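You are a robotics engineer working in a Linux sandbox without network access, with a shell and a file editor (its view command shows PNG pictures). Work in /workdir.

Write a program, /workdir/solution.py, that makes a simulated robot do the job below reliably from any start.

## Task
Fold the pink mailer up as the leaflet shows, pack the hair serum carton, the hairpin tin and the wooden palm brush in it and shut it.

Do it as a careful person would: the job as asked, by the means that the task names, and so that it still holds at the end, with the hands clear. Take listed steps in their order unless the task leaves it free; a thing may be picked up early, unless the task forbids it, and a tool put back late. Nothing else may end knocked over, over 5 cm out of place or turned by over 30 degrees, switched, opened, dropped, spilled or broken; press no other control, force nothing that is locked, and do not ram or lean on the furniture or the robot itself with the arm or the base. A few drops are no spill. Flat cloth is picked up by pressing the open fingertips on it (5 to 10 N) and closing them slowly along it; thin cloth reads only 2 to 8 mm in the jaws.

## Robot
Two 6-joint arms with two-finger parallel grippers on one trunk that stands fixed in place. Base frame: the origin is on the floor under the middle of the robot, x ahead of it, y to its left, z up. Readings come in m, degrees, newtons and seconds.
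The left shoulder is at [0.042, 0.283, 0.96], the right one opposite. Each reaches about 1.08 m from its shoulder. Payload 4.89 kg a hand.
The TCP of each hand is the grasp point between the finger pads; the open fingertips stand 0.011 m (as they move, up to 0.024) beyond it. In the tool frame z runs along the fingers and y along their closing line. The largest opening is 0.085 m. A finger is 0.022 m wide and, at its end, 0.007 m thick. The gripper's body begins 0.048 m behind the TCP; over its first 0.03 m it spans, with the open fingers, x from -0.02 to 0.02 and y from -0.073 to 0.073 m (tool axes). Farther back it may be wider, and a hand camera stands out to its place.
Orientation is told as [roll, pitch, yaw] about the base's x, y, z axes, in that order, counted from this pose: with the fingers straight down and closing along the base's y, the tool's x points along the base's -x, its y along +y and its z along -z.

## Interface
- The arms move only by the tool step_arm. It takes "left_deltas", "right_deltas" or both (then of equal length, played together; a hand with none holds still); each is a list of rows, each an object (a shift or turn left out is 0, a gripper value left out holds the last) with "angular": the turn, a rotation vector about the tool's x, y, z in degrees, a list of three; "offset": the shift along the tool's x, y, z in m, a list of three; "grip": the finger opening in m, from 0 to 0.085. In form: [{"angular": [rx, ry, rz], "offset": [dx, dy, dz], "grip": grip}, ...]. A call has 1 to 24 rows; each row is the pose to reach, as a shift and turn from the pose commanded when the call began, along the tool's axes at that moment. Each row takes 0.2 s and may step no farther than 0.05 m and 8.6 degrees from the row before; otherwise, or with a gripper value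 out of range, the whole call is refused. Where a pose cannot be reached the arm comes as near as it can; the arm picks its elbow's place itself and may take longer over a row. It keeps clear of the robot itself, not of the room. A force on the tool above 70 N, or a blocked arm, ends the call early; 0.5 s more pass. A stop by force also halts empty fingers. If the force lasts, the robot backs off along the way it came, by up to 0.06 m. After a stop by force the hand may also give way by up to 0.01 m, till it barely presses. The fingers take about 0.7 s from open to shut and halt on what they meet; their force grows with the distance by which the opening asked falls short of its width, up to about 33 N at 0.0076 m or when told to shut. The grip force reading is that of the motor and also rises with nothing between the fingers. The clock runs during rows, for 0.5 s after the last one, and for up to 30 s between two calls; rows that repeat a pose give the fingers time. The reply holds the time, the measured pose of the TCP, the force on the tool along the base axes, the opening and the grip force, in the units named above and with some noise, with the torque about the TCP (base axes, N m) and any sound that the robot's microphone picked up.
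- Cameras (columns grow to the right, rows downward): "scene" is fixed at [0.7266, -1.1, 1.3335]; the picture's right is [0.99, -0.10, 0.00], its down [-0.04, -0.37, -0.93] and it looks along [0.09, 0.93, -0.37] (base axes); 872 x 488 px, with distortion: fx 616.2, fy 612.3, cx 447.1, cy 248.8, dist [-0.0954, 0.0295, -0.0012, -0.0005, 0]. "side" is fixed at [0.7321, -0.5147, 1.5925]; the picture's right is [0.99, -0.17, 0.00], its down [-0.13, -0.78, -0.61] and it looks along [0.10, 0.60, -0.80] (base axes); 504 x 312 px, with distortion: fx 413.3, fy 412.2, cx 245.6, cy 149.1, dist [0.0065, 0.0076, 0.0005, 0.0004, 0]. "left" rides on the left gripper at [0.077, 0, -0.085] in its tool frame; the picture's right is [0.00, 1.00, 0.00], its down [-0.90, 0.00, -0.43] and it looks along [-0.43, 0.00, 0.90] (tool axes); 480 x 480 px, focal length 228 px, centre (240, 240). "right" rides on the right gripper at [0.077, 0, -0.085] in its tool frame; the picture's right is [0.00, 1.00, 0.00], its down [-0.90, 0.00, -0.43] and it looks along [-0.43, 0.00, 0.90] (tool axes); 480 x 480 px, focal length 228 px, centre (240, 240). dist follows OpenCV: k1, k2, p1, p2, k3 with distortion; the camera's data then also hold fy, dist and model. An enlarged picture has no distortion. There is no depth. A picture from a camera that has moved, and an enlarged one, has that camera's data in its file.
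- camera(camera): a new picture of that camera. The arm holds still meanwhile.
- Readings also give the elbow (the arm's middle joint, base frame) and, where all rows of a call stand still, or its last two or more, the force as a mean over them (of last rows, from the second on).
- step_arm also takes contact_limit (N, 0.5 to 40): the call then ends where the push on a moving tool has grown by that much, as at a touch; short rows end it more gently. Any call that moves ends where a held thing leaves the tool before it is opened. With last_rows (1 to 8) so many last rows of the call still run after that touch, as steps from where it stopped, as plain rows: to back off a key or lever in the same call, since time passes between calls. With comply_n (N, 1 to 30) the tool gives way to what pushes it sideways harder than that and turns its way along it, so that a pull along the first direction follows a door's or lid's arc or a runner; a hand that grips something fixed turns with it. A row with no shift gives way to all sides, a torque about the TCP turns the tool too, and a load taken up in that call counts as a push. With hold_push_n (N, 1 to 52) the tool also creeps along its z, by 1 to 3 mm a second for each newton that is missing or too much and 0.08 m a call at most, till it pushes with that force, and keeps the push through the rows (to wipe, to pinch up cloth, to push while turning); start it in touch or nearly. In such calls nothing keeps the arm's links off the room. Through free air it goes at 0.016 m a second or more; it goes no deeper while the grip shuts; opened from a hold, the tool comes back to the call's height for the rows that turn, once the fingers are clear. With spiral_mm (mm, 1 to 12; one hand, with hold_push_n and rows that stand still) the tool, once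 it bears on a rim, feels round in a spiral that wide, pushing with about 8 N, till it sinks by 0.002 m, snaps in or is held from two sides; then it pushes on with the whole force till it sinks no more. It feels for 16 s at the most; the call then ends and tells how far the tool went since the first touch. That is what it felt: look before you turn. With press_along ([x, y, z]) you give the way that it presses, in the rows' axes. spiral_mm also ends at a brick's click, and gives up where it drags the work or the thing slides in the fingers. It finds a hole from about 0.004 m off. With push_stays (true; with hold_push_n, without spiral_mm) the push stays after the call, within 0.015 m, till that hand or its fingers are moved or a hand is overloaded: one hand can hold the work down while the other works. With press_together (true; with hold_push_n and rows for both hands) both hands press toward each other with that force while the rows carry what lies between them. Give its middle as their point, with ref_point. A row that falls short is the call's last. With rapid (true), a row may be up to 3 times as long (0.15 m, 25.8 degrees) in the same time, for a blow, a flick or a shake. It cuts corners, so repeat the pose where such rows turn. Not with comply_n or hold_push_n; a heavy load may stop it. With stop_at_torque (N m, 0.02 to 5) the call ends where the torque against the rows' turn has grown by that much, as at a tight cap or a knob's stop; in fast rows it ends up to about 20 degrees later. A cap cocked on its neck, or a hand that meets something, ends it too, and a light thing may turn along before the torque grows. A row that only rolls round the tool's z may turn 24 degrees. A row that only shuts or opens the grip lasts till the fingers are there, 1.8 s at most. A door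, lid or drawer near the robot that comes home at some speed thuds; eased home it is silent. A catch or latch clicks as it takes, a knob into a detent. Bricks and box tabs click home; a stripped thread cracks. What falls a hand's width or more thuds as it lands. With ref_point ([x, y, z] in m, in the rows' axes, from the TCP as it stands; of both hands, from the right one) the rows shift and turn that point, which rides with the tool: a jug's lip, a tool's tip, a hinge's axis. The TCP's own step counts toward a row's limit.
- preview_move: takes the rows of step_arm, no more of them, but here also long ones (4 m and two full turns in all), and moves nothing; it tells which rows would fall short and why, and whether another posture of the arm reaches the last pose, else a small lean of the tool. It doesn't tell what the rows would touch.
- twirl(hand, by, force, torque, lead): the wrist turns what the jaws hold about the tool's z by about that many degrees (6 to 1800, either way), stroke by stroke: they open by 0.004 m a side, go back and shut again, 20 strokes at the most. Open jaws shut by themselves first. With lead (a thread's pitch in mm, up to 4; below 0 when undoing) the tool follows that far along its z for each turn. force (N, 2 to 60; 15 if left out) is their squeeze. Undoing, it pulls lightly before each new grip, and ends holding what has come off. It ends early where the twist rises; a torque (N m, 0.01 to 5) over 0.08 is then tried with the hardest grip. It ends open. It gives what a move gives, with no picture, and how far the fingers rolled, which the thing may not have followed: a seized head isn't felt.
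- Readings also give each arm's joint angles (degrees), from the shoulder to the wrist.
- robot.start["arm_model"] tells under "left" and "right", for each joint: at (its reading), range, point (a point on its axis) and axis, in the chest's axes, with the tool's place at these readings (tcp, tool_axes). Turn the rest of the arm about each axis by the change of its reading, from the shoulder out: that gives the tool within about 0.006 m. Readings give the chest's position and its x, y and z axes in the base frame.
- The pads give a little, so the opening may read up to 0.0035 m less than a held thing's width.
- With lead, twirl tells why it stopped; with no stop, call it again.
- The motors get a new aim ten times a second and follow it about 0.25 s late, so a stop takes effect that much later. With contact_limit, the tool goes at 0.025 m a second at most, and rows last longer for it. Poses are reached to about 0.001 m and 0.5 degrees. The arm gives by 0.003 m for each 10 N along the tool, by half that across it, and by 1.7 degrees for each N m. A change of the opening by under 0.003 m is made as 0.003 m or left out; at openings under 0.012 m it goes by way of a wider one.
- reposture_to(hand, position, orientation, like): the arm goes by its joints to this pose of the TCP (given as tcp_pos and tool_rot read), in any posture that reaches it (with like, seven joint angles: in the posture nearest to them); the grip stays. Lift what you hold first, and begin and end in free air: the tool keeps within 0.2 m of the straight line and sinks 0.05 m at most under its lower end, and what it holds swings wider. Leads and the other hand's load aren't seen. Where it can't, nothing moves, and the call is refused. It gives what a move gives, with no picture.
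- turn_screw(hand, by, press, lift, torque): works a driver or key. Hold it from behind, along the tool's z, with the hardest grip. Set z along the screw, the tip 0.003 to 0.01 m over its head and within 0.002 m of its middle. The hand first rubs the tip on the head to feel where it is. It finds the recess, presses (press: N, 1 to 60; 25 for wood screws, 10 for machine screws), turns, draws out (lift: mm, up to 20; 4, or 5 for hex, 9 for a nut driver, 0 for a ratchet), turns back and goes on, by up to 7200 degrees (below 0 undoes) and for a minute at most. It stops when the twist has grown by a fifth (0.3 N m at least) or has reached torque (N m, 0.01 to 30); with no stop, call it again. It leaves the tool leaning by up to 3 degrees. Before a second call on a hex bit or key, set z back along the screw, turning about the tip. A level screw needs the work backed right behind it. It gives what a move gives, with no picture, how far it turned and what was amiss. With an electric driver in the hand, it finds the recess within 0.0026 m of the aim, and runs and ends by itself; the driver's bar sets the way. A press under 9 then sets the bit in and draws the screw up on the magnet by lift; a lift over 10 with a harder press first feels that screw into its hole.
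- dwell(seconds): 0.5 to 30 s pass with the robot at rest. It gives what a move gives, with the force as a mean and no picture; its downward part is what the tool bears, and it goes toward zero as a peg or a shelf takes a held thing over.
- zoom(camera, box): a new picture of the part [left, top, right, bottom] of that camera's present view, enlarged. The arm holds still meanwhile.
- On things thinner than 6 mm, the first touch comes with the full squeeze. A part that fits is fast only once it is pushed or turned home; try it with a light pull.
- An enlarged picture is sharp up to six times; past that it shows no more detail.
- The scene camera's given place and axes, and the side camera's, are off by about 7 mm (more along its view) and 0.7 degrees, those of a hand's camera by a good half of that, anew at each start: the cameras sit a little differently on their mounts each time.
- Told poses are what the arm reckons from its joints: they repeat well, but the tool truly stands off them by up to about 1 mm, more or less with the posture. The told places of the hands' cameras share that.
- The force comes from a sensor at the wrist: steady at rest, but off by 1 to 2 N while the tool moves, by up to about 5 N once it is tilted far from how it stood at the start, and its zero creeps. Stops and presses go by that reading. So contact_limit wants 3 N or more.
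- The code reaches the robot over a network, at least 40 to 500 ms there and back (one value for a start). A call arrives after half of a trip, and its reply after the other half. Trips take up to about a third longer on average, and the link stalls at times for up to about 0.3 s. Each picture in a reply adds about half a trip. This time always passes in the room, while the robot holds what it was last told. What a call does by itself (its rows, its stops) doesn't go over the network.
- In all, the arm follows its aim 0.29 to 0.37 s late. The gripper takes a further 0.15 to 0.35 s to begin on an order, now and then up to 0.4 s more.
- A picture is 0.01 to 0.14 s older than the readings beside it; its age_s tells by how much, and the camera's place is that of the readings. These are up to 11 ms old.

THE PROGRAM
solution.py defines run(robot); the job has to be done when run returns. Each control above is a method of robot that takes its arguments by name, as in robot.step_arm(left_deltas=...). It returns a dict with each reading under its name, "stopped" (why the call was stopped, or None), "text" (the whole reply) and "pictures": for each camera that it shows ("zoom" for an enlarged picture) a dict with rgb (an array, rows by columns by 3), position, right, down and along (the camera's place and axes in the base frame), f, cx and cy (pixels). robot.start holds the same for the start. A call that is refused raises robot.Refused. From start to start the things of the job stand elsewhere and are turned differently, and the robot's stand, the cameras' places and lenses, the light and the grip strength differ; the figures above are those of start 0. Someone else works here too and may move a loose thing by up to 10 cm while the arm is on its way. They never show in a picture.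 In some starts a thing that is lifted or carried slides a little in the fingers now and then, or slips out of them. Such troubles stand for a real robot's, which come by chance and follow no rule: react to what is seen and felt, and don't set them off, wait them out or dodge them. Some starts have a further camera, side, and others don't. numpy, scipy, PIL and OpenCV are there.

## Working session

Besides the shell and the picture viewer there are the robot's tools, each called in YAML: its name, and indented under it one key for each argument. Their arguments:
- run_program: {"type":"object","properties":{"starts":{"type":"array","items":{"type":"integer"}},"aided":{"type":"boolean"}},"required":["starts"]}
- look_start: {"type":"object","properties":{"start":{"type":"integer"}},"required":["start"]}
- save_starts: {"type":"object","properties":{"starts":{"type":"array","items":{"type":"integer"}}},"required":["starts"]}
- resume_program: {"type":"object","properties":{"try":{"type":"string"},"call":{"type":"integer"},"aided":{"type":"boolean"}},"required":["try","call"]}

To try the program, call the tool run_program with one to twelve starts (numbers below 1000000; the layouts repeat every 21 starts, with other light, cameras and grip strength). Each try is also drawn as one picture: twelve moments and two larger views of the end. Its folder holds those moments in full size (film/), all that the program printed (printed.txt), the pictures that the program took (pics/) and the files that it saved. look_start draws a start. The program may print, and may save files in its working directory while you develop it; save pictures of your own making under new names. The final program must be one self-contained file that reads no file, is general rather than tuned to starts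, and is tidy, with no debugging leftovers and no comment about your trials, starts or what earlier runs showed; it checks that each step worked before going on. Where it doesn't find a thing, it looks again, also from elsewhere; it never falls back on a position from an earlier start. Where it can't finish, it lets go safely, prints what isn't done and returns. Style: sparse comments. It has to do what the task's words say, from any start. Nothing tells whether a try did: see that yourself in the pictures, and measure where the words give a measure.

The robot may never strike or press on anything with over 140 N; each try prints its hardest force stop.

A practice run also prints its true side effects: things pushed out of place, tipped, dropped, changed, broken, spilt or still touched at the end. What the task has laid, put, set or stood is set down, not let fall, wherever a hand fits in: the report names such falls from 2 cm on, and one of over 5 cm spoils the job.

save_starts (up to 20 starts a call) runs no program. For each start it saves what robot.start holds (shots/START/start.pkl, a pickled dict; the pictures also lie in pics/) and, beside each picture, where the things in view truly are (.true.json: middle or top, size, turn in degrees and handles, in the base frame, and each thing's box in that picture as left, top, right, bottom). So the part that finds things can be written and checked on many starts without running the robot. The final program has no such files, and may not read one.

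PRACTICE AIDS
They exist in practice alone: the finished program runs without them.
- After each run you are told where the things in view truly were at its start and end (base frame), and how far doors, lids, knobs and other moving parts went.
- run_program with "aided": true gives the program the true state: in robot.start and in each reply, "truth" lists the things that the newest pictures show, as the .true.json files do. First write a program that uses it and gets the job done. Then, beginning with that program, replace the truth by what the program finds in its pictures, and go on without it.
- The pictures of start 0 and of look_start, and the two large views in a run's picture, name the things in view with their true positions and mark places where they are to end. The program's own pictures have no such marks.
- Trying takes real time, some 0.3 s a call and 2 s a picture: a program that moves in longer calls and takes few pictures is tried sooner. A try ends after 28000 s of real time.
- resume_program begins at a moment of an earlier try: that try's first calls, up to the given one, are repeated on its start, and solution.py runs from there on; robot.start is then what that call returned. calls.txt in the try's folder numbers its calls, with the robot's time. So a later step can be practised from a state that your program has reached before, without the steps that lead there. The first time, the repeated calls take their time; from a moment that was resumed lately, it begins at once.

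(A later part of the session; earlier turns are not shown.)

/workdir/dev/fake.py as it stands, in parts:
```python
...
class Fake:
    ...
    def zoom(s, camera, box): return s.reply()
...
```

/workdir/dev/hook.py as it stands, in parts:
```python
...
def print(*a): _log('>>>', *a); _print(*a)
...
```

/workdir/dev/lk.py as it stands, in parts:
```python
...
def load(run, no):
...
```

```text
truly, parts that move: pink mailer left front ear turns from 90 (shut) to 0 (open) degrees: -0 at the start, -42.7 to 163.6 on the way, 89.5 at the end; pink mailer left wall top turns from 90 (shut) to 0 (open) degrees: -0 at the start, -0.5 to 94.9 on the way, 94.8 at the end; pink mailer left outer wall turns from 90 (shut) to 0 (open) degrees: -0 at the start, -0.1 to 90.4 on the way, 89.6 at the end; pink mailer left inner wall turns from 90 (shut) to 0 (open) degrees: -0 at the start, -0.1 to 131.2 on the way, 85.4 at the end; pink mailer front wall turns from 90 (shut) to 0 (open) degrees: 0 at the start, 0 to 150.7 on the way, 89.3 at the end; pink mailer left back ear turns from 90 (shut) to 0 (open) degrees: 0 at the start, -53.3 to 147.6 on the way, 89.5 at the end; pink mailer back wall turns from 90 (shut) to 0 (open) degrees: -0 at the start, -0 to 153.6 on the way, 91 at the end; pink mailer right front ear turns from 90 (shut) to 0 (open) degrees: -0 at the start, -42.7 to 158 on the way, 89.5 at the end
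Setback: the right arm stopped: stopped in row 8 (right hand): the held thing left the tool; the commanded pose is now the measured one
The mailer is folded, packed and shut.

start 46: the program ran to its end; ended at 984 s after 392 calls; force stops 0; side effects: none; picture: runs/055_start46/film.png
truly, at the start (base frame, m): pink mailer middle [0.782, 0.177, 0.741], turned -71.0 degrees; hair serum carton middle [0.843, -0.167, 0.757], turned -105.0 degrees; pink mailer inside top [0.786, 0.179, 0.743], turned -71.0 degrees; hairpin tin middle [0.76, -0.151, 0.756], turned -98.0 degrees; wooden palm brush middle [0.927, -0.184, 0.757], turned -95.0 degrees; pink mailer left outer wall middle [0.739, 0.303, 0.741], turned to -0.0 degrees (shut 90.0, open 0.0); pink mailer left wall top middle [0.726, 0.339, 0.741], turned to -0.0 degrees (shut 90.0, open 0.0); pink mailer left front ear middle [0.664, 0.261, 0.741], turned to -0.0 degrees (shut 90.0, open 0.0); pink mailer left inner wall middle [0.714, 0.374, 0.741], turned to -0.0 degrees (shut 90.0, open 0.0); pink mailer left back ear middle [0.824, 0.316, 0.741], turned to 0.0 degrees (shut 90.0, open 0.0); pink mailer front wall middle [0.701, 0.149, 0.741], turned to 0.0 degrees (shut 90.0, open 0.0); pink mailer back wall middle [0.863, 0.205, 0.741], turned to -0.0 degrees (shut 90.0, open 0.0); goods board middle [0.843, -0.167, 0.744], turned -101.0 degrees; pink mailer left lid wing middle [0.906, 0.339, 0.741], turned to 0.0 degrees (shut 90.0, open 0.0); pink mailer lid middle [0.943, 0.232, 0.741], turned to -0.0 degrees (shut 90.0, open 0.0); pink mailer right front ear middle [0.74, 0.039, 0.741], turned to -0.0 degrees (shut 90.0, open 0.0)
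truly, at the end (base frame, m): pink mailer middle [0.729, 0.099, 0.741], turned -90.0 degrees; hair serum carton middle [0.731, 0.098, 0.752], turned -90.0 degrees; pink mailer inside top [0.733, 0.099, 0.743], turned -90.0 degrees; hairpin tin middle [0.73, 0.1, 0.769], turned -90.0 degrees; wooden palm brush middle [0.727, 0.102, 0.786], turned -93.0 degrees; pink mailer left wall top middle [0.73, 0.195, 0.811], turned to 90.1 degrees (shut 90.0, open 0.0); pink mailer left front ear middle [0.701, 0.195, 0.775], turned to 89.4 degrees (shut 90.0, open 0.0); pink mailer left outer wall middle [0.73, 0.198, 0.776], turned to 89.6 degrees (shut 90.0, open 0.0); pink mailer left lid wing middle [0.731, 0.184, 0.785], turned to 94.6 degrees (shut 90.0, open 0.0); pink mailer left inner wall middle [0.73, 0.191, 0.777], turned to 89.3 degrees (shut 90.0, open 0.0); pink mailer left back ear middle [0.758, 0.194, 0.774], turned to 89.5 degrees (shut 90.0, open 0.0); pink mailer right wall top middle [0.728, 0.004, 0.811], turned to 89.6 degrees (shut 90.0, open 0.0); pink mailer right front ear middle [0.699, 0.005, 0.775], turned to 89.4 degrees (shut 90.0, open 0.0); pink mailer tuck flap middle [0.68, 0.1, 0.778], turned to 89.9 degrees (shut 90.0, open 0.0); pink mailer front wall middle [0.677, 0.1, 0.776], turned to 89.3 degrees (shut 90.0, open 0.0); pink mailer lid middle [0.729, 0.099, 0.81], turned to 89.8 degrees (shut 90.0, open 0.0)
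truly, parts that move: pink mailer left outer wall turns from 90 (shut) to 0 (open) degrees: -0 at the start, -0.1 to 90.4 on the way, 89.6 at the end; pink mailer left wall top turns from 90 (shut) to 0 (open) degrees: -0 at the start, -0 to 93.6 on the way, 90.1 at the end; pink mailer left front ear turns from 90 (shut) to 0 (open) degrees: -0 at the start, -54.3 to 158.1 on the way, 89.4 at the end; pink mailer left inner wall turns from 90 (shut) to 0 (open) degrees: -0 at the start, -0 to 132.9 on the way, 89.3 at the end; pink mailer left back ear turns from 90 (shut) to 0 (open) degrees: 0 at the start, -56.2 to 151.9 on the way, 89.5 at the end; pink mailer front wall turns from 90 (shut) to 0 (open) degrees: 0 at the start, 0 to 153.9 on the way, 89.3 at the end; pink mailer back wall turns from 90 (shut) to 0 (open) degrees: -0 at the start, -0 to 154.4 on the way, 91 at the end; pink mailer left lid wing turns from 90 (shut) to 0 (open) degrees: 0 at the start, 0 to 159.4 on the way, 94.6 at the end
The mailer is folded, packed and shut.

start 47: the program ran to its end; ended at 874 s after 376 calls; force stops 0; side effects: none; picture: runs/055_start47/film.png
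truly, at the start (base frame, m): pink mailer middle [0.743, 0.19, 0.741], turned -75.0 degrees; hair serum carton middle [0.782, -0.166, 0.757], turned -102.0 degrees; pink mailer inside top [0.747, 0.192, 0.743], turned -75.0 degrees; hairpin tin middle [0.698, -0.154, 0.756], turned -95.0 degrees; wooden palm brush middle [0.866, -0.177, 0.757], turned -92.0 degrees; pink mailer left front ear middle [0.63, 0.282, 0.741], turned to -0.0 degrees (shut 90.0, open 0.0); pink mailer left outer wall middle [0.708, 0.319, 0.741], turned to -0.0 degrees (shut 90.0, open 0.0); pink mailer left wall top middle [0.698, 0.355, 0.741], turned to -0.0 degrees (shut 90.0, open 0.0); pink mailer left inner wall middle [0.688, 0.391, 0.741], turned to -0.0 degrees (shut 90.0, open 0.0); pink mailer left back ear middle [0.793, 0.326, 0.741], turned to 0.0 degrees (shut 90.0, open 0.0); pink mailer front wall middle [0.66, 0.168, 0.741], turned to -0.0 degrees (shut 90.0, open 0.0); pink mailer back wall middle [0.826, 0.213, 0.741], turned to -0.0 degrees (shut 90.0, open 0.0); pink mailer left lid wing middle [0.877, 0.344, 0.741], turned to 0.0 degrees (shut 90.0, open 0.0); pink mailer right front ear middle [0.692, 0.055, 0.741], turned to -0.0 degrees (shut 90.0, open 0.0); pink mailer lid middle [0.907, 0.236, 0.741], turned to -0.0 degrees (shut 90.0, open 0.0); pink mailer right outer wall middle [0.778, 0.062, 0.741], turned to -0.0 degrees (shut 90.0, open 0.0)
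truly, at the end (base frame, m): pink mailer middle [0.729, 0.099, 0.741], turned -91.0 degrees; hair serum carton middle [0.731, 0.098, 0.752], turned -90.0 degrees; pink mailer inside top [0.733, 0.099, 0.743], turned -91.0 degrees; hairpin tin middle [0.729, 0.102, 0.769], turned -90.0 degrees; wooden palm brush middle [0.726, 0.101, 0.786], turned -92.0 degrees; pink mailer left wall top middle [0.731, 0.194, 0.811], turned to 89.6 degrees (shut 90.0, open 0.0); pink mailer left front ear middle [0.702, 0.195, 0.775], turned to 89.4 degrees (shut 90.0, open 0.0); pink mailer left outer wall middle [0.731, 0.198, 0.776], turned to 89.6 degrees (shut 90.0, open 0.0); pink mailer left inner wall middle [0.731, 0.191, 0.777], turned to 89.8 degrees (shut 90.0, open 0.0); pink mailer left lid wing middle [0.732, 0.184, 0.784], turned to 94.8 degrees (shut 90.0, open 0.0); goods board middle [0.782, -0.166, 0.744], turned -98.0 degrees; pink mailer left back ear middle [0.759, 0.194, 0.774], turned to 89.5 degrees (shut 90.0, open 0.0); pink mailer right wall top middle [0.728, 0.004, 0.811], turned to 90.4 degrees (shut 90.0, open 0.0); pink mailer right front ear middle [0.699, 0.005, 0.775], turned to 89.4 degrees (shut 90.0, open 0.0); pink mailer front wall middle [0.678, 0.1, 0.776], turned to 89.3 degrees (shut 90.0, open 0.0); pink mailer tuck flap middle [0.681, 0.1, 0.778], turned to 89.7 degrees (shut 90.0, open 0.0)
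truly, parts that move: pink mailer left front ear turns from 90 (shut) to 0 (open) degrees: -0 at the start, -49.2 to 158.9 on the way, 89.4 at the end; pink mailer left outer wall turns from 90 (shut) to 0 (open) degrees: -0 at the start, -0.1 to 90.4 on the way, 89.6 at the end; pink mailer left wall top turns from 90 (shut) to 0 (open) degrees: -0 at the start, -0.1 to 92.9 on the way, 89.6 at the end; pink mailer left inner wall turns from 90 (shut) to 0 (open) degrees: -0 at the start, -0 to 133.1 on the way, 89.8 at the end; pink mailer left back ear turns from 90 (shut) to 0 (open) degrees: 0 at the start, -52.1 to 151.2 on the way, 89.5 at the end; pink mailer front wall turns from 90 (shut) to 0 (open) degrees: -0 at the start, -0 to 152.4 on the way, 89.3 at the end; pink mailer back wall turns from 90 (shut) to 0 (open) degrees: -0 at the start, -0 to 153.2 on the way, 91 at the end; pink mailer left lid wing turns from 90 (shut) to 0 (open) degrees: 0 at the start, 0 to 160.1 on the way, 94.8 at the end
The mailer is folded, packed and shut.

start 48: the program ran to its end; ended at 871 s after 405 calls; force stops 0; side effects: none; picture: runs/055_start48/film.png
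truly, at the start (base frame, m): pink mailer middle [0.77, 0.209, 0.741], turned -87.0 degrees; hair serum carton middle [0.812, -0.161, 0.757], turned -76.0 degrees; pink mailer inside top [0.774, 0.209, 0.743], turned -87.0 degrees; hairpin tin middle [0.732, -0.187, 0.756], turned -69.0 degrees; wooden palm brush middle [0.893, -0.135, 0.757], turned -66.0 degrees; pink mailer front wall middle [0.684, 0.205, 0.741], turned to 0.0 degrees (shut 90.0, open 0.0); pink mailer left front ear middle [0.679, 0.322, 0.741], turned to -0.0 degrees (shut 90.0, open 0.0); pink mailer left outer wall middle [0.763, 0.342, 0.741], turned to -0.0 degrees (shut 90.0, open 0.0); pink mailer right front ear middle [0.691, 0.087, 0.741], turned to -0.0 degrees (shut 90.0, open 0.0); pink mailer left wall top middle [0.761, 0.38, 0.741], turned to -0.0 degrees (shut 90.0, open 0.0); pink mailer left inner wall middle [0.759, 0.417, 0.741], turned to -0.0 degrees (shut 90.0, open 0.0); pink mailer back wall middle [0.856, 0.214, 0.741], turned to -0.0 degrees (shut 90.0, open 0.0); pink mailer right outer wall middle [0.777, 0.076, 0.741], turned to -0.0 degrees (shut 90.0, open 0.0); pink mailer left back ear middle [0.848, 0.331, 0.741], turned to 0.0 degrees (shut 90.0, open 0.0); pink mailer right wall top middle [0.778, 0.038, 0.741], turned to -0.0 degrees (shut 90.0, open 0.0); pink mailer right back ear middle [0.86, 0.096, 0.741], turned to 0.0 degrees (shut 90.0, open 0.0)
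truly, at the end (base frame, m): pink mailer middle [0.729, 0.098, 0.741], turned -90.0 degrees; hair serum carton middle [0.73, 0.097, 0.752], turned -88.0 degrees; pink mailer inside top [0.733, 0.098, 0.743], turned -90.0 degrees; hairpin tin middle [0.728, 0.1, 0.769], turned -90.0 degrees; wooden palm brush middle [0.73, 0.099, 0.786], turned -91.0 degrees; pink mailer left wall top middle [0.729, 0.193, 0.811], turned to 88.4 degrees (shut 90.0, open 0.0); pink mailer left front ear middle [0.699, 0.193, 0.775], turned to 89.4 degrees (shut 90.0, open 0.0); pink mailer left outer wall middle [0.729, 0.197, 0.776], turned to 89.6 degrees (shut 90.0, open 0.0); pink mailer left inner wall middle [0.729, 0.189, 0.777], turned to 91.0 degrees (shut 90.0, open 0.0); pink mailer left lid wing middle [0.73, 0.182, 0.784], turned to 96.9 degrees (shut 90.0, open 0.0); pink mailer left back ear middle [0.757, 0.193, 0.774], turned to 89.5 degrees (shut 90.0, open 0.0); pink mailer right wall top middle [0.729, 0.003, 0.811], turned to 78.9 degrees (shut 90.0, open 0.0); pink mailer right front ear middle [0.7, 0.003, 0.775], turned to 89.5 degrees (shut 90.0, open 0.0); goods board middle [0.812, -0.161, 0.744], turned -72.0 degrees; pink mailer front wall middle [0.677, 0.098, 0.776], turned to 89.3 degrees (shut 90.0, open 0.0); pink mailer tuck flap middle [0.68, 0.098, 0.776], turned to 88.9 degrees (shut 90.0, open 0.0)
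truly, parts that move: pink mailer front wall turns from 90 (shut) to 0 (open) degrees: 0 at the start, 0 to 152.6 on the way, 89.3 at the end; pink mailer left front ear turns from 90 (shut) to 0 (open) degrees: -0 at the start, -49.7 to 161.6 on the way, 89.4 at the end; pink mailer left outer wall turns from 90 (shut) to 0 (open) degrees: -0 at the start, -0.1 to 90.4 on the way, 89.6 at the end; pink mailer right front ear turns from 90 (shut) to 0 (open) degrees: -0 at the start, -49.7 to 159.9 on the way, 89.5 at the end; pink mailer left wall top turns from 90 (shut) to 0 (open) degrees: -0 at the start, -0 to 90.5 on the way, 88.4 at the end; pink mailer left inner wall turns from 90 (shut) to 0 (open) degrees: -0 at the start, -0 to 132.9 on the way, 91 at the end; pink mailer back wall turns from 90 (shut) to 0 (open) degrees: -0 at the start, -0 to 154 on the way, 91 at the end; pink mailer right outer wall turns from 90 (shut) to 0 (open) degrees: -0 at the start, -0.4 to 90.4 on the way, 89.7 at the end
Setback: the right arm stopped: stopped in row 9 (right hand): the held thing left the tool; the commanded pose is now the measured one
The mailer is folded, packed and shut.

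start 49: the program ran to its end; ended at 902 s after 388 calls; force stops 0; side effects: none; picture: runs/055_start49/film.png
truly, at the start (base frame, m): pink mailer middle [0.748, 0.16, 0.741], turned -75.0 degrees; hair serum carton middle [0.796, -0.182, 0.757], turned -102.0 degrees; pink mailer inside top [0.752, 0.161, 0.743], turned -75.0 degrees; hairpin tin middle [0.712, -0.17, 0.756], turned -95.0 degrees; wooden palm brush middle [0.88, -0.194, 0.757], turned -92.0 degrees; pink mailer left front ear middle [0.636, 0.252, 0.741], turned to -0.0 degrees (shut 90.0, open 0.0); pink mailer left outer wall middle [0.714, 0.289, 0.741], turned to -0.0 degrees (shut 90.0, open 0.0); pink mailer left wall top middle [0.704, 0.325, 0.741], turned to -0.0 degrees (shut 90.0, open 0.0); pink mailer front wall middle [0.665, 0.138, 0.741], turned to 0.0 degrees (shut 90.0, open 0.0); pink mailer left inner wall middle [0.695, 0.361, 0.741], turned to -0.0 degrees (shut 90.0, open 0.0); goods board middle [0.796, -0.182, 0.744], turned -98.0 degrees; pink mailer left back ear middle [0.8, 0.296, 0.741], turned to 0.0 degrees (shut 90.0, open 0.0); pink mailer right front ear middle [0.697, 0.025, 0.741], turned to -0.0 degrees (shut 90.0, open 0.0); pink mailer back wall middle [0.832, 0.182, 0.741], turned to -0.0 degrees (shut 90.0, open 0.0); pink mailer right inner wall middle [0.802, -0.04, 0.741], turned to -0.0 degrees (shut 90.0, open 0.0)
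truly, at the end (base frame, m): pink mailer middle [0.727, 0.098, 0.741], turned -91.0 degrees; hair serum carton middle [0.729, 0.097, 0.752], turned -91.0 degrees; pink mailer inside top [0.731, 0.098, 0.743], turned -91.0 degrees; hairpin tin middle [0.727, 0.099, 0.769], turned -90.0 degrees; wooden palm brush middle [0.724, 0.099, 0.786], turned -92.0 degrees; pink mailer left wall top middle [0.728, 0.193, 0.811], turned to 88.4 degrees (shut 90.0, open 0.0); pink mailer left front ear middle [0.699, 0.193, 0.775], turned to 89.5 degrees (shut 90.0, open 0.0); pink mailer left outer wall middle [0.728, 0.197, 0.776], turned to 89.6 degrees (shut 90.0, open 0.0); pink mailer left inner wall middle [0.728, 0.189, 0.777], turned to 91.0 degrees (shut 90.0, open 0.0); pink mailer left lid wing middle [0.73, 0.184, 0.784], turned to 93.2 degrees (shut 90.0, open 0.0); goods board middle [0.796, -0.182, 0.744], turned -98.0 degrees; pink mailer left back ear middle [0.756, 0.193, 0.774], turned to 89.5 degrees (shut 90.0, open 0.0); pink mailer right wall top middle [0.726, 0.003, 0.81], turned to 90.4 degrees (shut 90.0, open 0.0); pink mailer right front ear middle [0.697, 0.003, 0.775], turned to 89.4 degrees (shut 90.0, open 0.0); pink mailer front wall middle [0.675, 0.099, 0.776], turned to 89.3 degrees (shut 90.0, open 0.0); pink mailer tuck flap middle [0.678, 0.099, 0.776], turned to 88.8 degrees (shut 90.0, open 0.0)
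truly, parts that move: pink mailer left front ear turns from 90 (shut) to 0 (open) degrees: -0 at the start, -54.3 to 159.5 on the way, 89.5 at the end; pink mailer left outer wall turns from 90 (shut) to 0 (open) degrees: -0 at the start, -0.1 to 90.4 on the way, 89.6 at the end; pink mailer left wall top turns from 90 (shut) to 0 (open) degrees: -0 at the start, -0 to 92.5 on the way, 88.4 at the end; pink mailer front wall turns from 90 (shut) to 0 (open) degrees: 0 at the start, 0 to 153.9 on the way, 89.3 at the end; pink mailer left inner wall turns from 90 (shut) to 0 (open) degrees: -0 at the start, -0 to 130.2 on the way, 91 at the end; pink mailer left back ear turns from 90 (shut) to 0 (open) degrees: 0 at the start, -56 to 148 on the way, 89.5 at the end; pink mailer right front ear turns from 90 (shut) to 0 (open) degrees: -0 at the start, -54.3 to 159 on the way, 89.4 at the end; pink mailer back wall turns from 90 (shut) to 0 (open) degrees: -0 at the start, -0 to 154.4 on the way, 91.1 at the end
The mailer is folded, packed and shut.

start 50: the program ran to its end; ended at 853 s after 388 calls; force stops 0; side effects: none; picture: runs/055_start50/film.png
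truly, at the start (base frame, m): pink mailer middle [0.76, 0.191, 0.741], turned -92.0 degrees; hair serum carton middle [0.783, -0.191, 0.757], turned -98.0 degrees; pink mailer inside top [0.764, 0.191, 0.743], turned -92.0 degrees; hairpin tin middle [0.698, -0.185, 0.756], turned -91.0 degrees; wooden palm brush middle [0.867, -0.198, 0.757], turned -88.0 degrees; pink mailer front wall middle [0.675, 0.195, 0.741], turned to 0.0 degrees (shut 90.0, open 0.0); pink mailer right front ear middle [0.671, 0.077, 0.741], turned to -0.0 degrees (shut 90.0, open 0.0); pink mailer left front ear middle [0.681, 0.313, 0.741], turned to -0.0 degrees (shut 90.0, open 0.0); goods board middle [0.783, -0.191, 0.744], turned -94.0 degrees; pink mailer right inner wall middle [0.751, -0.016, 0.741], turned to -0.0 degrees (shut 90.0, open 0.0); pink mailer right outer wall middle [0.755, 0.059, 0.741], turned to -0.0 degrees (shut 90.0, open 0.0); pink mailer left outer wall middle [0.766, 0.324, 0.741], turned to -0.0 degrees (shut 90.0, open 0.0); pink mailer right wall top middle [0.753, 0.021, 0.741], turned to -0.0 degrees (shut 90.0, open 0.0); pink mailer left wall top middle [0.768, 0.362, 0.741], turned to -0.0 degrees (shut 90.0, open 0.0)
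truly, at the end (base frame, m): pink mailer middle [0.729, 0.098, 0.741], turned -91.0 degrees; hair serum carton middle [0.731, 0.097, 0.752], turned -91.0 degrees; pink mailer inside top [0.733, 0.098, 0.743], turned -91.0 degrees; hairpin tin middle [0.728, 0.1, 0.769], turned -91.0 degrees; wooden palm brush middle [0.725, 0.1, 0.786], turned -94.0 degrees; pink mailer left wall top middle [0.731, 0.193, 0.811], turned to 82.6 degrees (shut 90.0, open 0.0); pink mailer left front ear middle [0.702, 0.194, 0.775], turned to 89.5 degrees (shut 90.0, open 0.0); pink mailer left outer wall middle [0.731, 0.196, 0.776], turned to 89.6 degrees (shut 90.0, open 0.0); pink mailer left inner wall middle [0.731, 0.189, 0.778], turned to 96.7 degrees (shut 90.0, open 0.0); pink mailer left lid wing middle [0.732, 0.183, 0.785], turned to 94.3 degrees (shut 90.0, open 0.0); goods board middle [0.783, -0.191, 0.744], turned -94.0 degrees; pink mailer left back ear middle [0.759, 0.192, 0.774], turned to 89.5 degrees (shut 90.0, open 0.0); pink mailer right wall top middle [0.727, 0.003, 0.811], turned to 90.1 degrees (shut 90.0, open 0.0); pink mailer right front ear middle [0.698, 0.003, 0.775], turned to 89.4 degrees (shut 90.0, open 0.0); pink mailer tuck flap middle [0.68, 0.099, 0.778], turned to 90.1 degrees (shut 90.0, open 0.0); pink mailer front wall middle [0.677, 0.099, 0.776], turned to 89.3 degrees (shut 90.0, open 0.0)
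truly, parts that move: pink mailer front wall turns from 90 (shut) to 0 (open) degrees: 0 at the start, 0 to 153.1 on the way, 89.3 at the end; pink mailer right front ear turns from 90 (shut) to 0 (open) degrees: -0 at the start, -51.7 to 156.7 on the way, 89.4 at the end; pink mailer left front ear turns from 90 (shut) to 0 (open) degrees: -0 at the start, -51.7 to 160.2 on the way, 89.5 at the end; pink mailer right inner wall turns from 90 (shut) to 0 (open) degrees: -0 at the start, -0 to 131.9 on the way, 89.3 at the end; pink mailer right outer wall turns from 90 (shut) to 0 (open) degrees: -0 at the start, -0.6 to 90.5 on the way, 89.6 at the end; pink mailer left outer wall turns from 90 (shut) to 0 (open) degrees: -0 at the start, -0.1 to 90.4 on the way, 89.6 at the end; pink mailer right wall top turns from 90 (shut) to 0 (open) degrees: -0 at the start, -0.1 to 94.7 on the way, 90.1 at the end; pink mailer left wall top turns from 90 (shut) to 0 (open) degrees: -0 at the start, -0.1 to 87.1 on the way, 82.6 at the end
The mailer is folded, packed and shut.

start 51: the program ran to its end; ended at 623 s after 293 calls; force stops 0; side effects: hair serum carton was let fall 2 cm into its place; picture: runs/055_start51/film.png
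truly, at the start (base frame, m): pink mailer middle [0.776, 0.173, 0.741], turned -99.0 degrees; hair serum carton middle [0.838, -0.153, 0.757], turned -85.0 degrees; pink mailer inside top [0.78, 0.172, 0.743], turned -99.0 degrees; hairpin tin middle [0.754, -0.167, 0.756], turned -78.0 degrees; wooden palm brush middle [0.922, -0.14, 0.757], turned -75.0 degrees; pink mailer left front ear middle [0.712, 0.302, 0.741], turned to -0.0 degrees (shut 90.0, open 0.0); pink mailer front wall middle [0.691, 0.187, 0.741], turned to 0.0 degrees (shut 90.0, open 0.0); pink mailer left outer wall middle [0.798, 0.304, 0.741], turned to -0.0 degrees (shut 90.0, open 0.0); pink mailer left wall top middle [0.804, 0.341, 0.741], turned to -0.0 degrees (shut 90.0, open 0.0); pink mailer left inner wall middle [0.81, 0.378, 0.741], turned to -0.0 degrees (shut 90.0, open 0.0); pink mailer right front ear middle [0.673, 0.07, 0.741], turned to -0.0 degrees (shut 90.0, open 0.0); pink mailer left back ear middle [0.878, 0.275, 0.741], turned to 0.0 degrees (shut 90.0, open 0.0); pink mailer back wall middle [0.861, 0.158, 0.741], turned to -0.0 degrees (shut 90.0, open 0.0); pink mailer right outer wall middle [0.754, 0.041, 0.741], turned to -0.0 degrees (shut 90.0, open 0.0); pink mailer right wall top middle [0.748, 0.004, 0.741], turned to -0.0 degrees (shut 90.0, open 0.0); pink mailer right back ear middle [0.84, 0.043, 0.741], turned to 0.0 degrees (shut 90.0, open 0.0)
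truly, at the end (base frame, m): pink mailer middle [0.709, 0.12, 0.741], turned -82.0 degrees; hair serum carton middle [0.794, -0.119, 0.757], turned -84.0 degrees; pink mailer inside top [0.713, 0.12, 0.743], turned -82.0 degrees; hairpin tin middle [0.754, -0.166, 0.756], turned -78.0 degrees; wooden palm brush middle [0.922, -0.14, 0.757], turned -75.0 degrees; pink mailer left wall top middle [0.696, 0.214, 0.81], turned to 91.2 degrees (shut 90.0, open 0.0); pink mailer left front ear middle [0.668, 0.21, 0.774], turned to 89.5 degrees (shut 90.0, open 0.0); pink mailer left lid wing middle [0.775, 0.242, 0.85], turned to 0.2 degrees (shut 90.0, open 0.0); pink mailer left outer wall middle [0.696, 0.217, 0.776], turned to 89.6 degrees (shut 90.0, open 0.0); pink mailer left inner wall middle [0.697, 0.21, 0.777], turned to 88.2 degrees (shut 90.0, open 0.0); pink mailer left back ear middle [0.725, 0.218, 0.775], turned to 89.4 degrees (shut 90.0, open 0.0); pink mailer front wall middle [0.658, 0.113, 0.776], turned to 90.6 degrees (shut 90.0, open 0.0); pink mailer lid middle [0.791, 0.131, 0.85], turned to -36.5 degrees (shut 90.0, open 0.0); pink mailer right wall top middle [0.721, 0.025, 0.811], turned to 89.7 degrees (shut 90.0, open 0.0); pink mailer right front ear middle [0.693, 0.022, 0.774], turned to 89.5 degrees (shut 90.0, open 0.0)
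truly, parts that move: pink mailer left front ear turns from 90 (shut) to 0 (open) degrees: -0 at the start, -47 to 160.3 on the way, 89.5 at the end; pink mailer front wall turns from 90 (shut) to 0 (open) degrees: 0 at the start, 0 to 151.8 on the way, 90.6 at the end; pink mailer left outer wall turns from 90 (shut) to 0 (open) degrees: -0 at the start, -0.1 to 90.4 on the way, 89.6 at the end; pink mailer left wall top turns from 90 (shut) to 0 (open) degrees: -0 at the start, -0 to 92.7 on the way, 91.2 at the end; pink mailer left inner wall turns from 90 (shut) to 0 (open) degrees: -0 at the start, -0.1 to 133.5 on the way, 88.2 at the end; pink mailer right front ear turns from 90 (shut) to 0 (open) degrees: -0 at the start, -47 to 159.3 on the way, 89.5 at the end; pink mailer left back ear turns from 90 (shut) to 0 (open) degrees: 0 at the start, -54.2 to 150.3 on the way, 89.4 at the end; pink mailer back wall turns from 90 (shut) to 0 (open) degrees: -0 at the start, -0 to 153.9 on the way, 89.3 at the end
Setback: the right arm stopped: stopped in row 6 (right hand): the held thing left the tool; the commanded pose is now the measured one
Setback: a finger landed on something beside the carton
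Setback: a finger landed on something beside the carton
Setback: a finger landed on something beside the carton
Setback: a finger landed on something beside the carton
Gave up (a finger landed on something beside the carton). Not done: packing the carton, packing the tin, packing the brush, the left wing, the tuck, the right wing, shutting the lid

start 52: the program ran to its end; ended at 904 s after 373 calls; force stops 0; side effects: none; picture: runs/055_start52/film.png
truly, at the start (base frame, m): pink mailer middle [0.757, 0.13, 0.741], turned -117.0 degrees; hair serum carton middle [0.811, -0.168, 0.757], turned -92.0 degrees; pink mailer inside top [0.76, 0.128, 0.743], turned -117.0 degrees; hairpin tin middle [0.726, -0.171, 0.756], turned -85.0 degrees; wooden palm brush middle [0.896, -0.164, 0.757], turned -82.0 degrees; pink mailer left front ear middle [0.734, 0.273, 0.741], turned to -0.0 degrees (shut 90.0, open 0.0); pink mailer left wall top middle [0.833, 0.283, 0.741], turned to -0.0 degrees (shut 90.0, open 0.0); pink mailer left outer wall middle [0.816, 0.249, 0.741], turned to -0.0 degrees (shut 90.0, open 0.0); pink mailer left inner wall middle [0.85, 0.316, 0.741], turned to -0.0 degrees (shut 90.0, open 0.0); pink mailer front wall middle [0.68, 0.168, 0.741], turned to 0.0 degrees (shut 90.0, open 0.0); goods board middle [0.811, -0.168, 0.744], turned -88.0 degrees; pink mailer left back ear middle [0.885, 0.197, 0.741], turned to 0.0 degrees (shut 90.0, open 0.0); hair towel middle [0.989, -0.392, 0.758], its own corners [[0.944, -0.269, 0.744], [1.063, -0.307, 0.743], [1.13, -0.418, 0.743], [0.932, -0.479, 0.743]], 34% lying open; pink mailer back wall middle [0.834, 0.091, 0.741], turned to -0.0 degrees (shut 90.0, open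 0.0); pink mailer right front ear middle [0.629, 0.062, 0.741], turned to -0.0 degrees (shut 90.0, open 0.0); pink mailer right inner wall middle [0.664, -0.056, 0.741], turned to -0.0 degrees (shut 90.0, open 0.0)
truly, at the end (base frame, m): pink mailer middle [0.732, 0.099, 0.741], turned -90.0 degrees; hair serum carton middle [0.732, 0.098, 0.752], turned -90.0 degrees; pink mailer inside top [0.736, 0.099, 0.743], turned -90.0 degrees; hairpin tin middle [0.731, 0.1, 0.769], turned -90.0 degrees; wooden palm brush middle [0.729, 0.099, 0.786], turned -90.0 degrees; pink mailer left wall top middle [0.732, 0.194, 0.81], turned to 91.6 degrees (shut 90.0, open 0.0); pink mailer left front ear middle [0.703, 0.194, 0.775], turned to 89.4 degrees (shut 90.0, open 0.0); pink mailer left outer wall middle [0.732, 0.197, 0.776], turned to 89.6 degrees (shut 90.0, open 0.0); pink mailer left inner wall middle [0.732, 0.19, 0.777], turned to 87.8 degrees (shut 90.0, open 0.0); pink mailer left lid wing middle [0.734, 0.184, 0.784], turned to 94.2 degrees (shut 90.0, open 0.0); pink mailer left back ear middle [0.76, 0.194, 0.774], turned to 89.5 degrees (shut 90.0, open 0.0); pink mailer right wall top middle [0.732, 0.004, 0.811], turned to 89.3 degrees (shut 90.0, open 0.0); goods board middle [0.811, -0.168, 0.744], turned -88.0 degrees; pink mailer right front ear middle [0.703, 0.004, 0.775], turned to 89.4 degrees (shut 90.0, open 0.0); pink mailer front wall middle [0.68, 0.099, 0.776], turned to 89.3 degrees (shut 90.0, open 0.0); pink mailer tuck flap middle [0.683, 0.099, 0.776], turned to 88.9 degrees (shut 90.0, open 0.0)
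truly, parts that move: pink mailer left front ear turns from 90 (shut) to 0 (open) degrees: -0 at the start, -54.4 to 156.3 on the way, 89.4 at the end; pink mailer left wall top turns from 90 (shut) to 0 (open) degrees: -0 at the start, -0 to 94.8 on the way, 91.6 at the end; pink mailer left outer wall turns from 90 (shut) to 0 (open) degrees: -0 at the start, -0.1 to 90.4 on the way, 89.6 at the end; pink mailer left inner wall turns from 90 (shut) to 0 (open) degrees: -0 at the start, -0 to 133.1 on the way, 87.8 at the end; pink mailer front wall turns from 90 (shut) to 0 (open) degrees: 0 at the start, 0 to 153.9 on the way, 89.3 at the end; pink mailer left back ear turns from 90 (shut) to 0 (open) degrees: 0 at the start, -48 to 152.8 on the way, 89.5 at the end; pink mailer back wall turns from 90 (shut) to 0 (open) degrees: -0 at the start, -0.1 to 152.1 on the way, 91 at the end; pink mailer right front ear turns from 90 (shut) to 0 (open) degrees: -0 at the start, -54.4 to 160.1 on the way, 89.4 at the end
The mailer is folded, packed and shut.
```

```bash
cd /workdir && for s in 43 44 45 48 51; do echo "## $s"; sed -n '/== 7/,/== 10/p' runs/055_start$s/log.txt | cut -c1-135 | grep -v '^== ' | awk '/Setback|held thing/{for(i=1;i<=2;i++) if(b[i]!="") print b[i]; print; n=3; b[1]=b[2]=""; next} n>0{print; n--; next} {b[1]=b[2]; b[2]=$0}' | head -16; done
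```

```text
## 43
  [229] carton (0.823,-0.190,-5) sh=0.65 d=(-0,0,0) z=[0.748, 0.766] tilt=0
  [233] carton (0.823,-0.165,-1) sh=0.73 d=(-0,25,4) z=[0.748, 0.766] tilt=0
>>> Setback: the carton has been moved
  [238] look l (0.712,0.119,8) ag=0.90/2 d=(0.7,0.0,-0.4) li=-37/-36
  [241] carton (0.856,-0.025,-44) sh=0.00 d=(33,165,-39) z=[0.748, 0.766] tilt=0
  [243] carton (0.823,-0.190,-5) sh=0.62 d=(-0,-0,0) z=[0.748, 0.766] tilt=0
  [245] carton (0.823,-0.190,-5) sh=0.66 d=(-0,0,0) z=[0.748, 0.766] tilt=0
  [249] carton (0.823,-0.164,-2) sh=0.75 d=(0,26,3) z=[0.748, 0.766] tilt=0
>>> Setback: the carton has been moved
  [254] look l (0.712,0.119,8) ag=0.90/2 d=(1.0,-0.3,-0.4) li=-37/-36
  [257] carton (0.857,-0.025,-44) sh=0.00 d=(34,165,-39) z=[0.748, 0.766] tilt=0
  [259] carton (0.823,-0.190,-5) sh=0.62 d=(-0,0,0) z=[0.748, 0.766] tilt=0
## 44
  [259] tin (0.741,-0.152,-3) sh=0.95 d=(-1,0,1) z=[0.748, 0.764] tilt=0
  [263] tin (0.741,-0.153,-3) sh=0.93 d=(-1,-1,1) z=[0.748, 0.764] tilt=0
>>> Setback: the right arm stopped: stopped in row 4 (right hand): the held thing left the tool; the commanded pose is now the measured
  [271] look l (0.709,0.119,8) ag=0.90/2 d=(1.4,0.4,-0.1) li=-39/-37
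  [274] tin (0.711,0.111,22) sh=-0.31 d=(-27,245,22) z=[0.748, 0.764] tilt=0
  [276] tin (0.738,-0.134,0) sh=0.99 d=(0,-0,0) z=[0.748, 0.764] tilt=0
## 45
  [258] tin (0.728,-0.164,-2) sh=0.98 d=(-1,-1,1) z=[0.748, 0.764] tilt=0
  [262] tin (0.728,-0.164,-3) sh=0.97 d=(-1,-1,0) z=[0.748, 0.764] tilt=0
>>> Setback: the right arm stopped: stopped in row 8 (right hand): the held thing left the tool; the commanded pose is now the measured
  [270] look l (0.711,0.120,7) ag=0.90/2 d=(1.3,-0.2,-0.6) li=-38/-36 lt=90/82 li=90/97 rt=90/79
  [273] tin (0.740,-0.051,48) sh=0.87 d=(11,9,28) z=[0.74, 0.765] tilt=6
  [275] tin (0.731,-0.064,20) sh=0.90 d=(2,-4,0) z=[0.74, 0.765] tilt=6
## 48
  [286] brush (0.893,-0.133,22) sh=0.70 d=(0,2,-2) z=[0.748, 0.766] tilt=0
  [290] brush (0.892,-0.133,26) sh=0.76 d=(-1,2,2) z=[0.748, 0.766] tilt=0
>>> Setback: the right arm stopped: stopped in row 9 (right hand): the held thing left the tool; the commanded pose is now the measured
  [298] look l (0.716,0.123,7) ag=0.91/2 d=(1.0,-0.2,0.3) li=-38/-36 rt=90/82
  [301] brush (0.618,0.277,-64) sh=0.00 d=(-193,378,-81) z=[0.748, 0.766] tilt=0
  [303] brush (0.810,-0.099,18) sh=0.55 d=(-1,2,1) z=[0.748, 0.766] tilt=0
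## 51
  [229] carton (0.837,-0.151,5) sh=0.61 d=(-1,2,0) z=[0.748, 0.766] tilt=0
  [233] carton (0.837,-0.151,6) sh=0.61 d=(-1,2,1) z=[0.748, 0.766] tilt=0
>>> Setback: the right arm stopped: stopped in row 6 (right hand): the held thing left the tool; the commanded pose is now the measured
  [241] look l (0.709,0.119,8) ag=0.90/2 d=(0.2,-0.7,-0.3) li=-38/-36
  [244] carton (0.851,-0.021,-44) sh=0.00 d=(57,98,-50) z=[0.748, 0.766] tilt=0
  [246] carton (0.792,-0.116,6) sh=0.57 d=(-2,3,0) z=[0.748, 0.766] tilt=0
  [248] carton (0.792,-0.116,6) sh=0.62 d=(-2,3,0) z=[0.748, 0.766] tilt=0
>>> Setback: a finger landed on something beside the carton
  [255] look l (0.709,0.119,8) ag=0.89/2 d=(0.2,-0.9,-0.4) li=-38/-36
  [258] carton (0.850,-0.021,-44) sh=0.00 d=(56,98,-50) z=[0.748, 0.766] tilt=0
  [260] carton (0.792,-0.116,6) sh=0.57 d=(-2,3,0) z=[0.748, 0.766] tilt=0
  [262] carton (0.792,-0.116,6) sh=0.63 d=(-2,3,0) z=[0.748, 0.766] tilt=0
>>> Setback: a finger landed on something beside the carton
  [269] look l (0.709,0.119,8) ag=0.90/2 d=(0.2,-0.7,-0.3) li=-37/-36
  [272] carton (0.851,-0.020,-44) sh=0.00 d=(57,99,-50) z=[0.748, 0.766] tilt=0
  [274] carton (0.792,-0.116,6) sh=0.56 d=(-2,3,0) z=[0.748, 0.766] tilt=0
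```

```bash
cd /workdir && for s in 45 48 50 46; do echo "## $s"; grep -E 'latch' runs/055_start$s/all.txt | cut -c1-60 | sed 's/stopped.*//; s/ \+/ /g; s/latch://' | awk '{printf "%s |", $0} END{print ""}' | cut -c1-1100; done
```

```text
## 45
 [177] 905 r F=[ 0 -2 5] w=13.7 z=40.4  | [178] 907 r F=[-1 -3 4] w=9.2 z=40.1  | [179] 907 r F=[ 2 -2 4] w=9.2 z=39.8  | [180] 909 r F=[ 1 -2 9] w=9.2 z=39.7  | [181] 909 r F=[ 0 -3 16] w=9.2 z=39.5  | [182] 909 r F=[-1 -5 23] w=9.2 z=39.3  | [183] 909 r F=[-2 -5 24] w=9.7 z=38.8  | [184] 909 r F=[-2 -5 26] w=9.7 z=37.2 heard: click | [185] 911 r F=[2 0 6] w=9.7 z=37.2  | [213] 905 l F=[1 1 3] w=13.7 z=40.1  | [214] 907 l F=[2 1 1] w=9.2 z=39.7  | [215] 907 l F=[2 1 0] w=9.7 z=39.8  | [216] 909 l F=[1 1 8] w=9.2 z=39.5  | [217] 909 l F=[ 0 1 15] w=9.2 z=39.1  | [218] 909 l F=[-1 2 19] w=9.2 z=38.1  | [219] 909 l F=[ 1 3 20] w=9.7 z=36.9 heard: click | [220] 909 l F=[-1 2 23] w=9.7 z=36.6  | [221] 911 l F=[1 1 3] w=9.7 z=36.5  |
## 48
 [186] 905 r F=[-1 -3 4] w=13.6 z=40.8  | [187] 907 r F=[-1 -2 5] w=9.1 z=40.5  | [188] 907 r F=[-2 -2 1] w=9.5 z=40.6  | [189] 909 r F=[-3 -3 9] w=9.5 z=40.0  | [190] 909 r F=[-4 -4 15] w=9.1 z=38.9  | [191] 909 r F=[-4 -4 20] w=9.5 z=37.7  | [192] 909 r F=[-3 -5 24] w=9.5 z=37.2 heard: click | [193] 909 r F=[-4 -5 25] w=9.5 z=37.1  | [194] 911 r F=[-2 -2 5] w=9.5 z=37.0  | [222] 905 l F=[0 0 6] w=13.3 z=40.4  | [223] 907 l F=[-1 1 6] w=9.1 z=40.1  | [224] 907 l F=[ 0 -1 0] w=10.1 z=40.4  | [225] 909 l F=[-3 1 12] w=9.1 z=39.7  | [226] 909 l F=[-4 2 18] w=9.5 z=37.9  | [227] 909 l F=[-5 2 22] w=9.5 z=37.1 heard: click | [228] 909 l F=[-5 1 26] w=9.5 z=36.6  | [229] 909 l F=[-3 0 28] w=10.1 z=36.2  | [230] 911 l F=[ 0 -1 3] w=10.1 z=36.3  |
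## 50
 [164] 905 r F=[ 0 -2 8] w=14.4 z=40.0  | [165] 907 r F=[-1 -3 7] w=9.2 z=39.6  | [166] 907 r F=[-1 -2 2] w=11.2 z=40.0  | [167] 909 r F=[-1 -3 12] w=10.8 z=39.5  | [168] 909 r F=[-2 -4 17] w=10.3 z=38.8  | [169] 909 r F=[-2 -5 23] w=10.8 z=37.8  | [170] 909 r F=[-3 -6 26] w=10.8 z=37.6  | [171] 909 r F=[-3 -6 30] w=10.8 z=37.5  | [172] 909 r F=[-4 -7 35] w=10.8 z=37.3  | [173] 909 r F=[-4 -7 39] w=10.8 z=37.3  | [174] 909 r F=[-2 -2 6] w=11.2 z=37.3  | [175] 909 r F=[-2 -2 6] w=11.2 z=37.9  | [176] 909 r F=[-2 -5 43] w=10.8 z=37.7  | [177] 909 r F=[-1 -5 43] w=10.8 z=37.7  | [178] 909 r F=[-1 -5 43] w=10.8 z=37.7  | [179] 909 r F=[-2 -6 47] w=10.8 z=37.6  | [180] 909 r F=[-3 -6 50] w=10.8 z=37.6  | [181] 909 r F=[-3 -7 54] w=10.8 z=37.5  | [182] 909 r F=[-3 -7 58] w=10.8 z=37.4  | [183] 905 r F=[ 0 -2 5] w=10.8 z=39.3  | [184] 907 r F=[ 0 -2 4] w=10.0 z=39.0  | [185] 907 r F=[ 0 -2 4] w=9.6 z=39.2  | [186] 909 r F=[-3 -2 11] w=9.6 z=39.0  | [187] 909 r F=[-1 -4 17] w=9.6 z=38.7  | [188] 909 r F=[-4 -4 23] w=9.6 z=38.3  | [189] 909 r F=[-5 -5 27] w=10.0 z=38.2  | [190] 909 r F=[-5 -6
## 46
 [189] 905 r F=[ 0 -3 4] w=13.5 z=40.7  | [190] 907 r F=[ 1 -3 3] w=9.2 z=40.3  | [191] 907 r F=[ 0 -2 3] w=9.9 z=40.0  | [192] 909 r F=[ 0 -3 10] w=9.6 z=39.6  | [193] 909 r F=[-1 -4 15] w=9.2 z=38.7  | [194] 909 r F=[-2 -4 21] w=9.6 z=38.3  | [195] 909 r F=[-2 -5 24] w=9.6 z=38.3  | [196] 909 r F=[-2 -6 30] w=9.9 z=38.1  | [197] 909 r F=[-3 -5 30] w=9.9 z=35.7 heard: click | [198] 909 r F=[-2 -6 34] w=9.6 z=35.4  | [199] 909 r F=[-3 -6 38] w=9.6 z=35.3  | [200] 911 r F=[ 1 -2 8] w=9.9 z=35.4  | [227] 905 l F=[1 1 7] w=13.5 z=40.5  | [228] 907 l F=[2 1 5] w=9.2 z=40.3  | [229] 907 l F=[2 0 6] w=9.9 z=40.0  | [230] 909 l F=[ 2 1 13] w=9.6 z=39.6  | [231] 909 l F=[ 1 0 16] w=9.6 z=37.5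 heard: click | [232] 909 l F=[ 1 0 22] w=9.6 z=36.8  | [233] 909 l F=[ 0 0 26] w=9.6 z=36.6  | [234] 909 l F=[ 0 0 30] w=9.6 z=36.3  | [235] 911 l F=[2 0 8] w=9.9 z=36.4  |
```

```bash
cd /workdir && python3 - <<'E'
import glob
from PIL import Image
def near(run,n):
    fs=sorted(glob.glob(f'runs/{run}/pics/*zoom.png')); return fs
import json,numpy as np
out=Image.new('RGB',(1440,480))
def pick(run,cond):
    r=[]
    for f in near(run,0):
        j=json.load(open(f.replace('.png','.json')))
        if j['position'][1]<-0.05 and j['f']>440 and cond(j['position'][2]): r.append(f)
    return r
a=pick('055_start43',lambda z:z<0.89); b=pick('055_start43',lambda z:z>0.9); c=pick('055_start51',lambda z:z>0.9)
print(a,b[:2],c[:3])
for i,f in enumerate([b[0],a[0],c[1]]): out.paste(Image.open(f).convert('RGB').resize((480,480)),(480*i,0))
out.save('/tmp/a.png')
E
```

```text
['runs/055_start43/pics/274_zoom.png', 'runs/055_start43/pics/291_zoom.png', 'runs/055_start43/pics/308_zoom.png', 'runs/055_start43/pics/328_zoom.png', 'runs/055_start43/pics/348_zoom.png'] ['runs/055_start43/pics/270_zoom.png', 'runs/055_start43/pics/287_zoom.png'] ['runs/055_start51/pics/271_zoom.png', 'runs/055_start51/pics/291_zoom.png', 'runs/055_start51/pics/306_zoom.png']
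```

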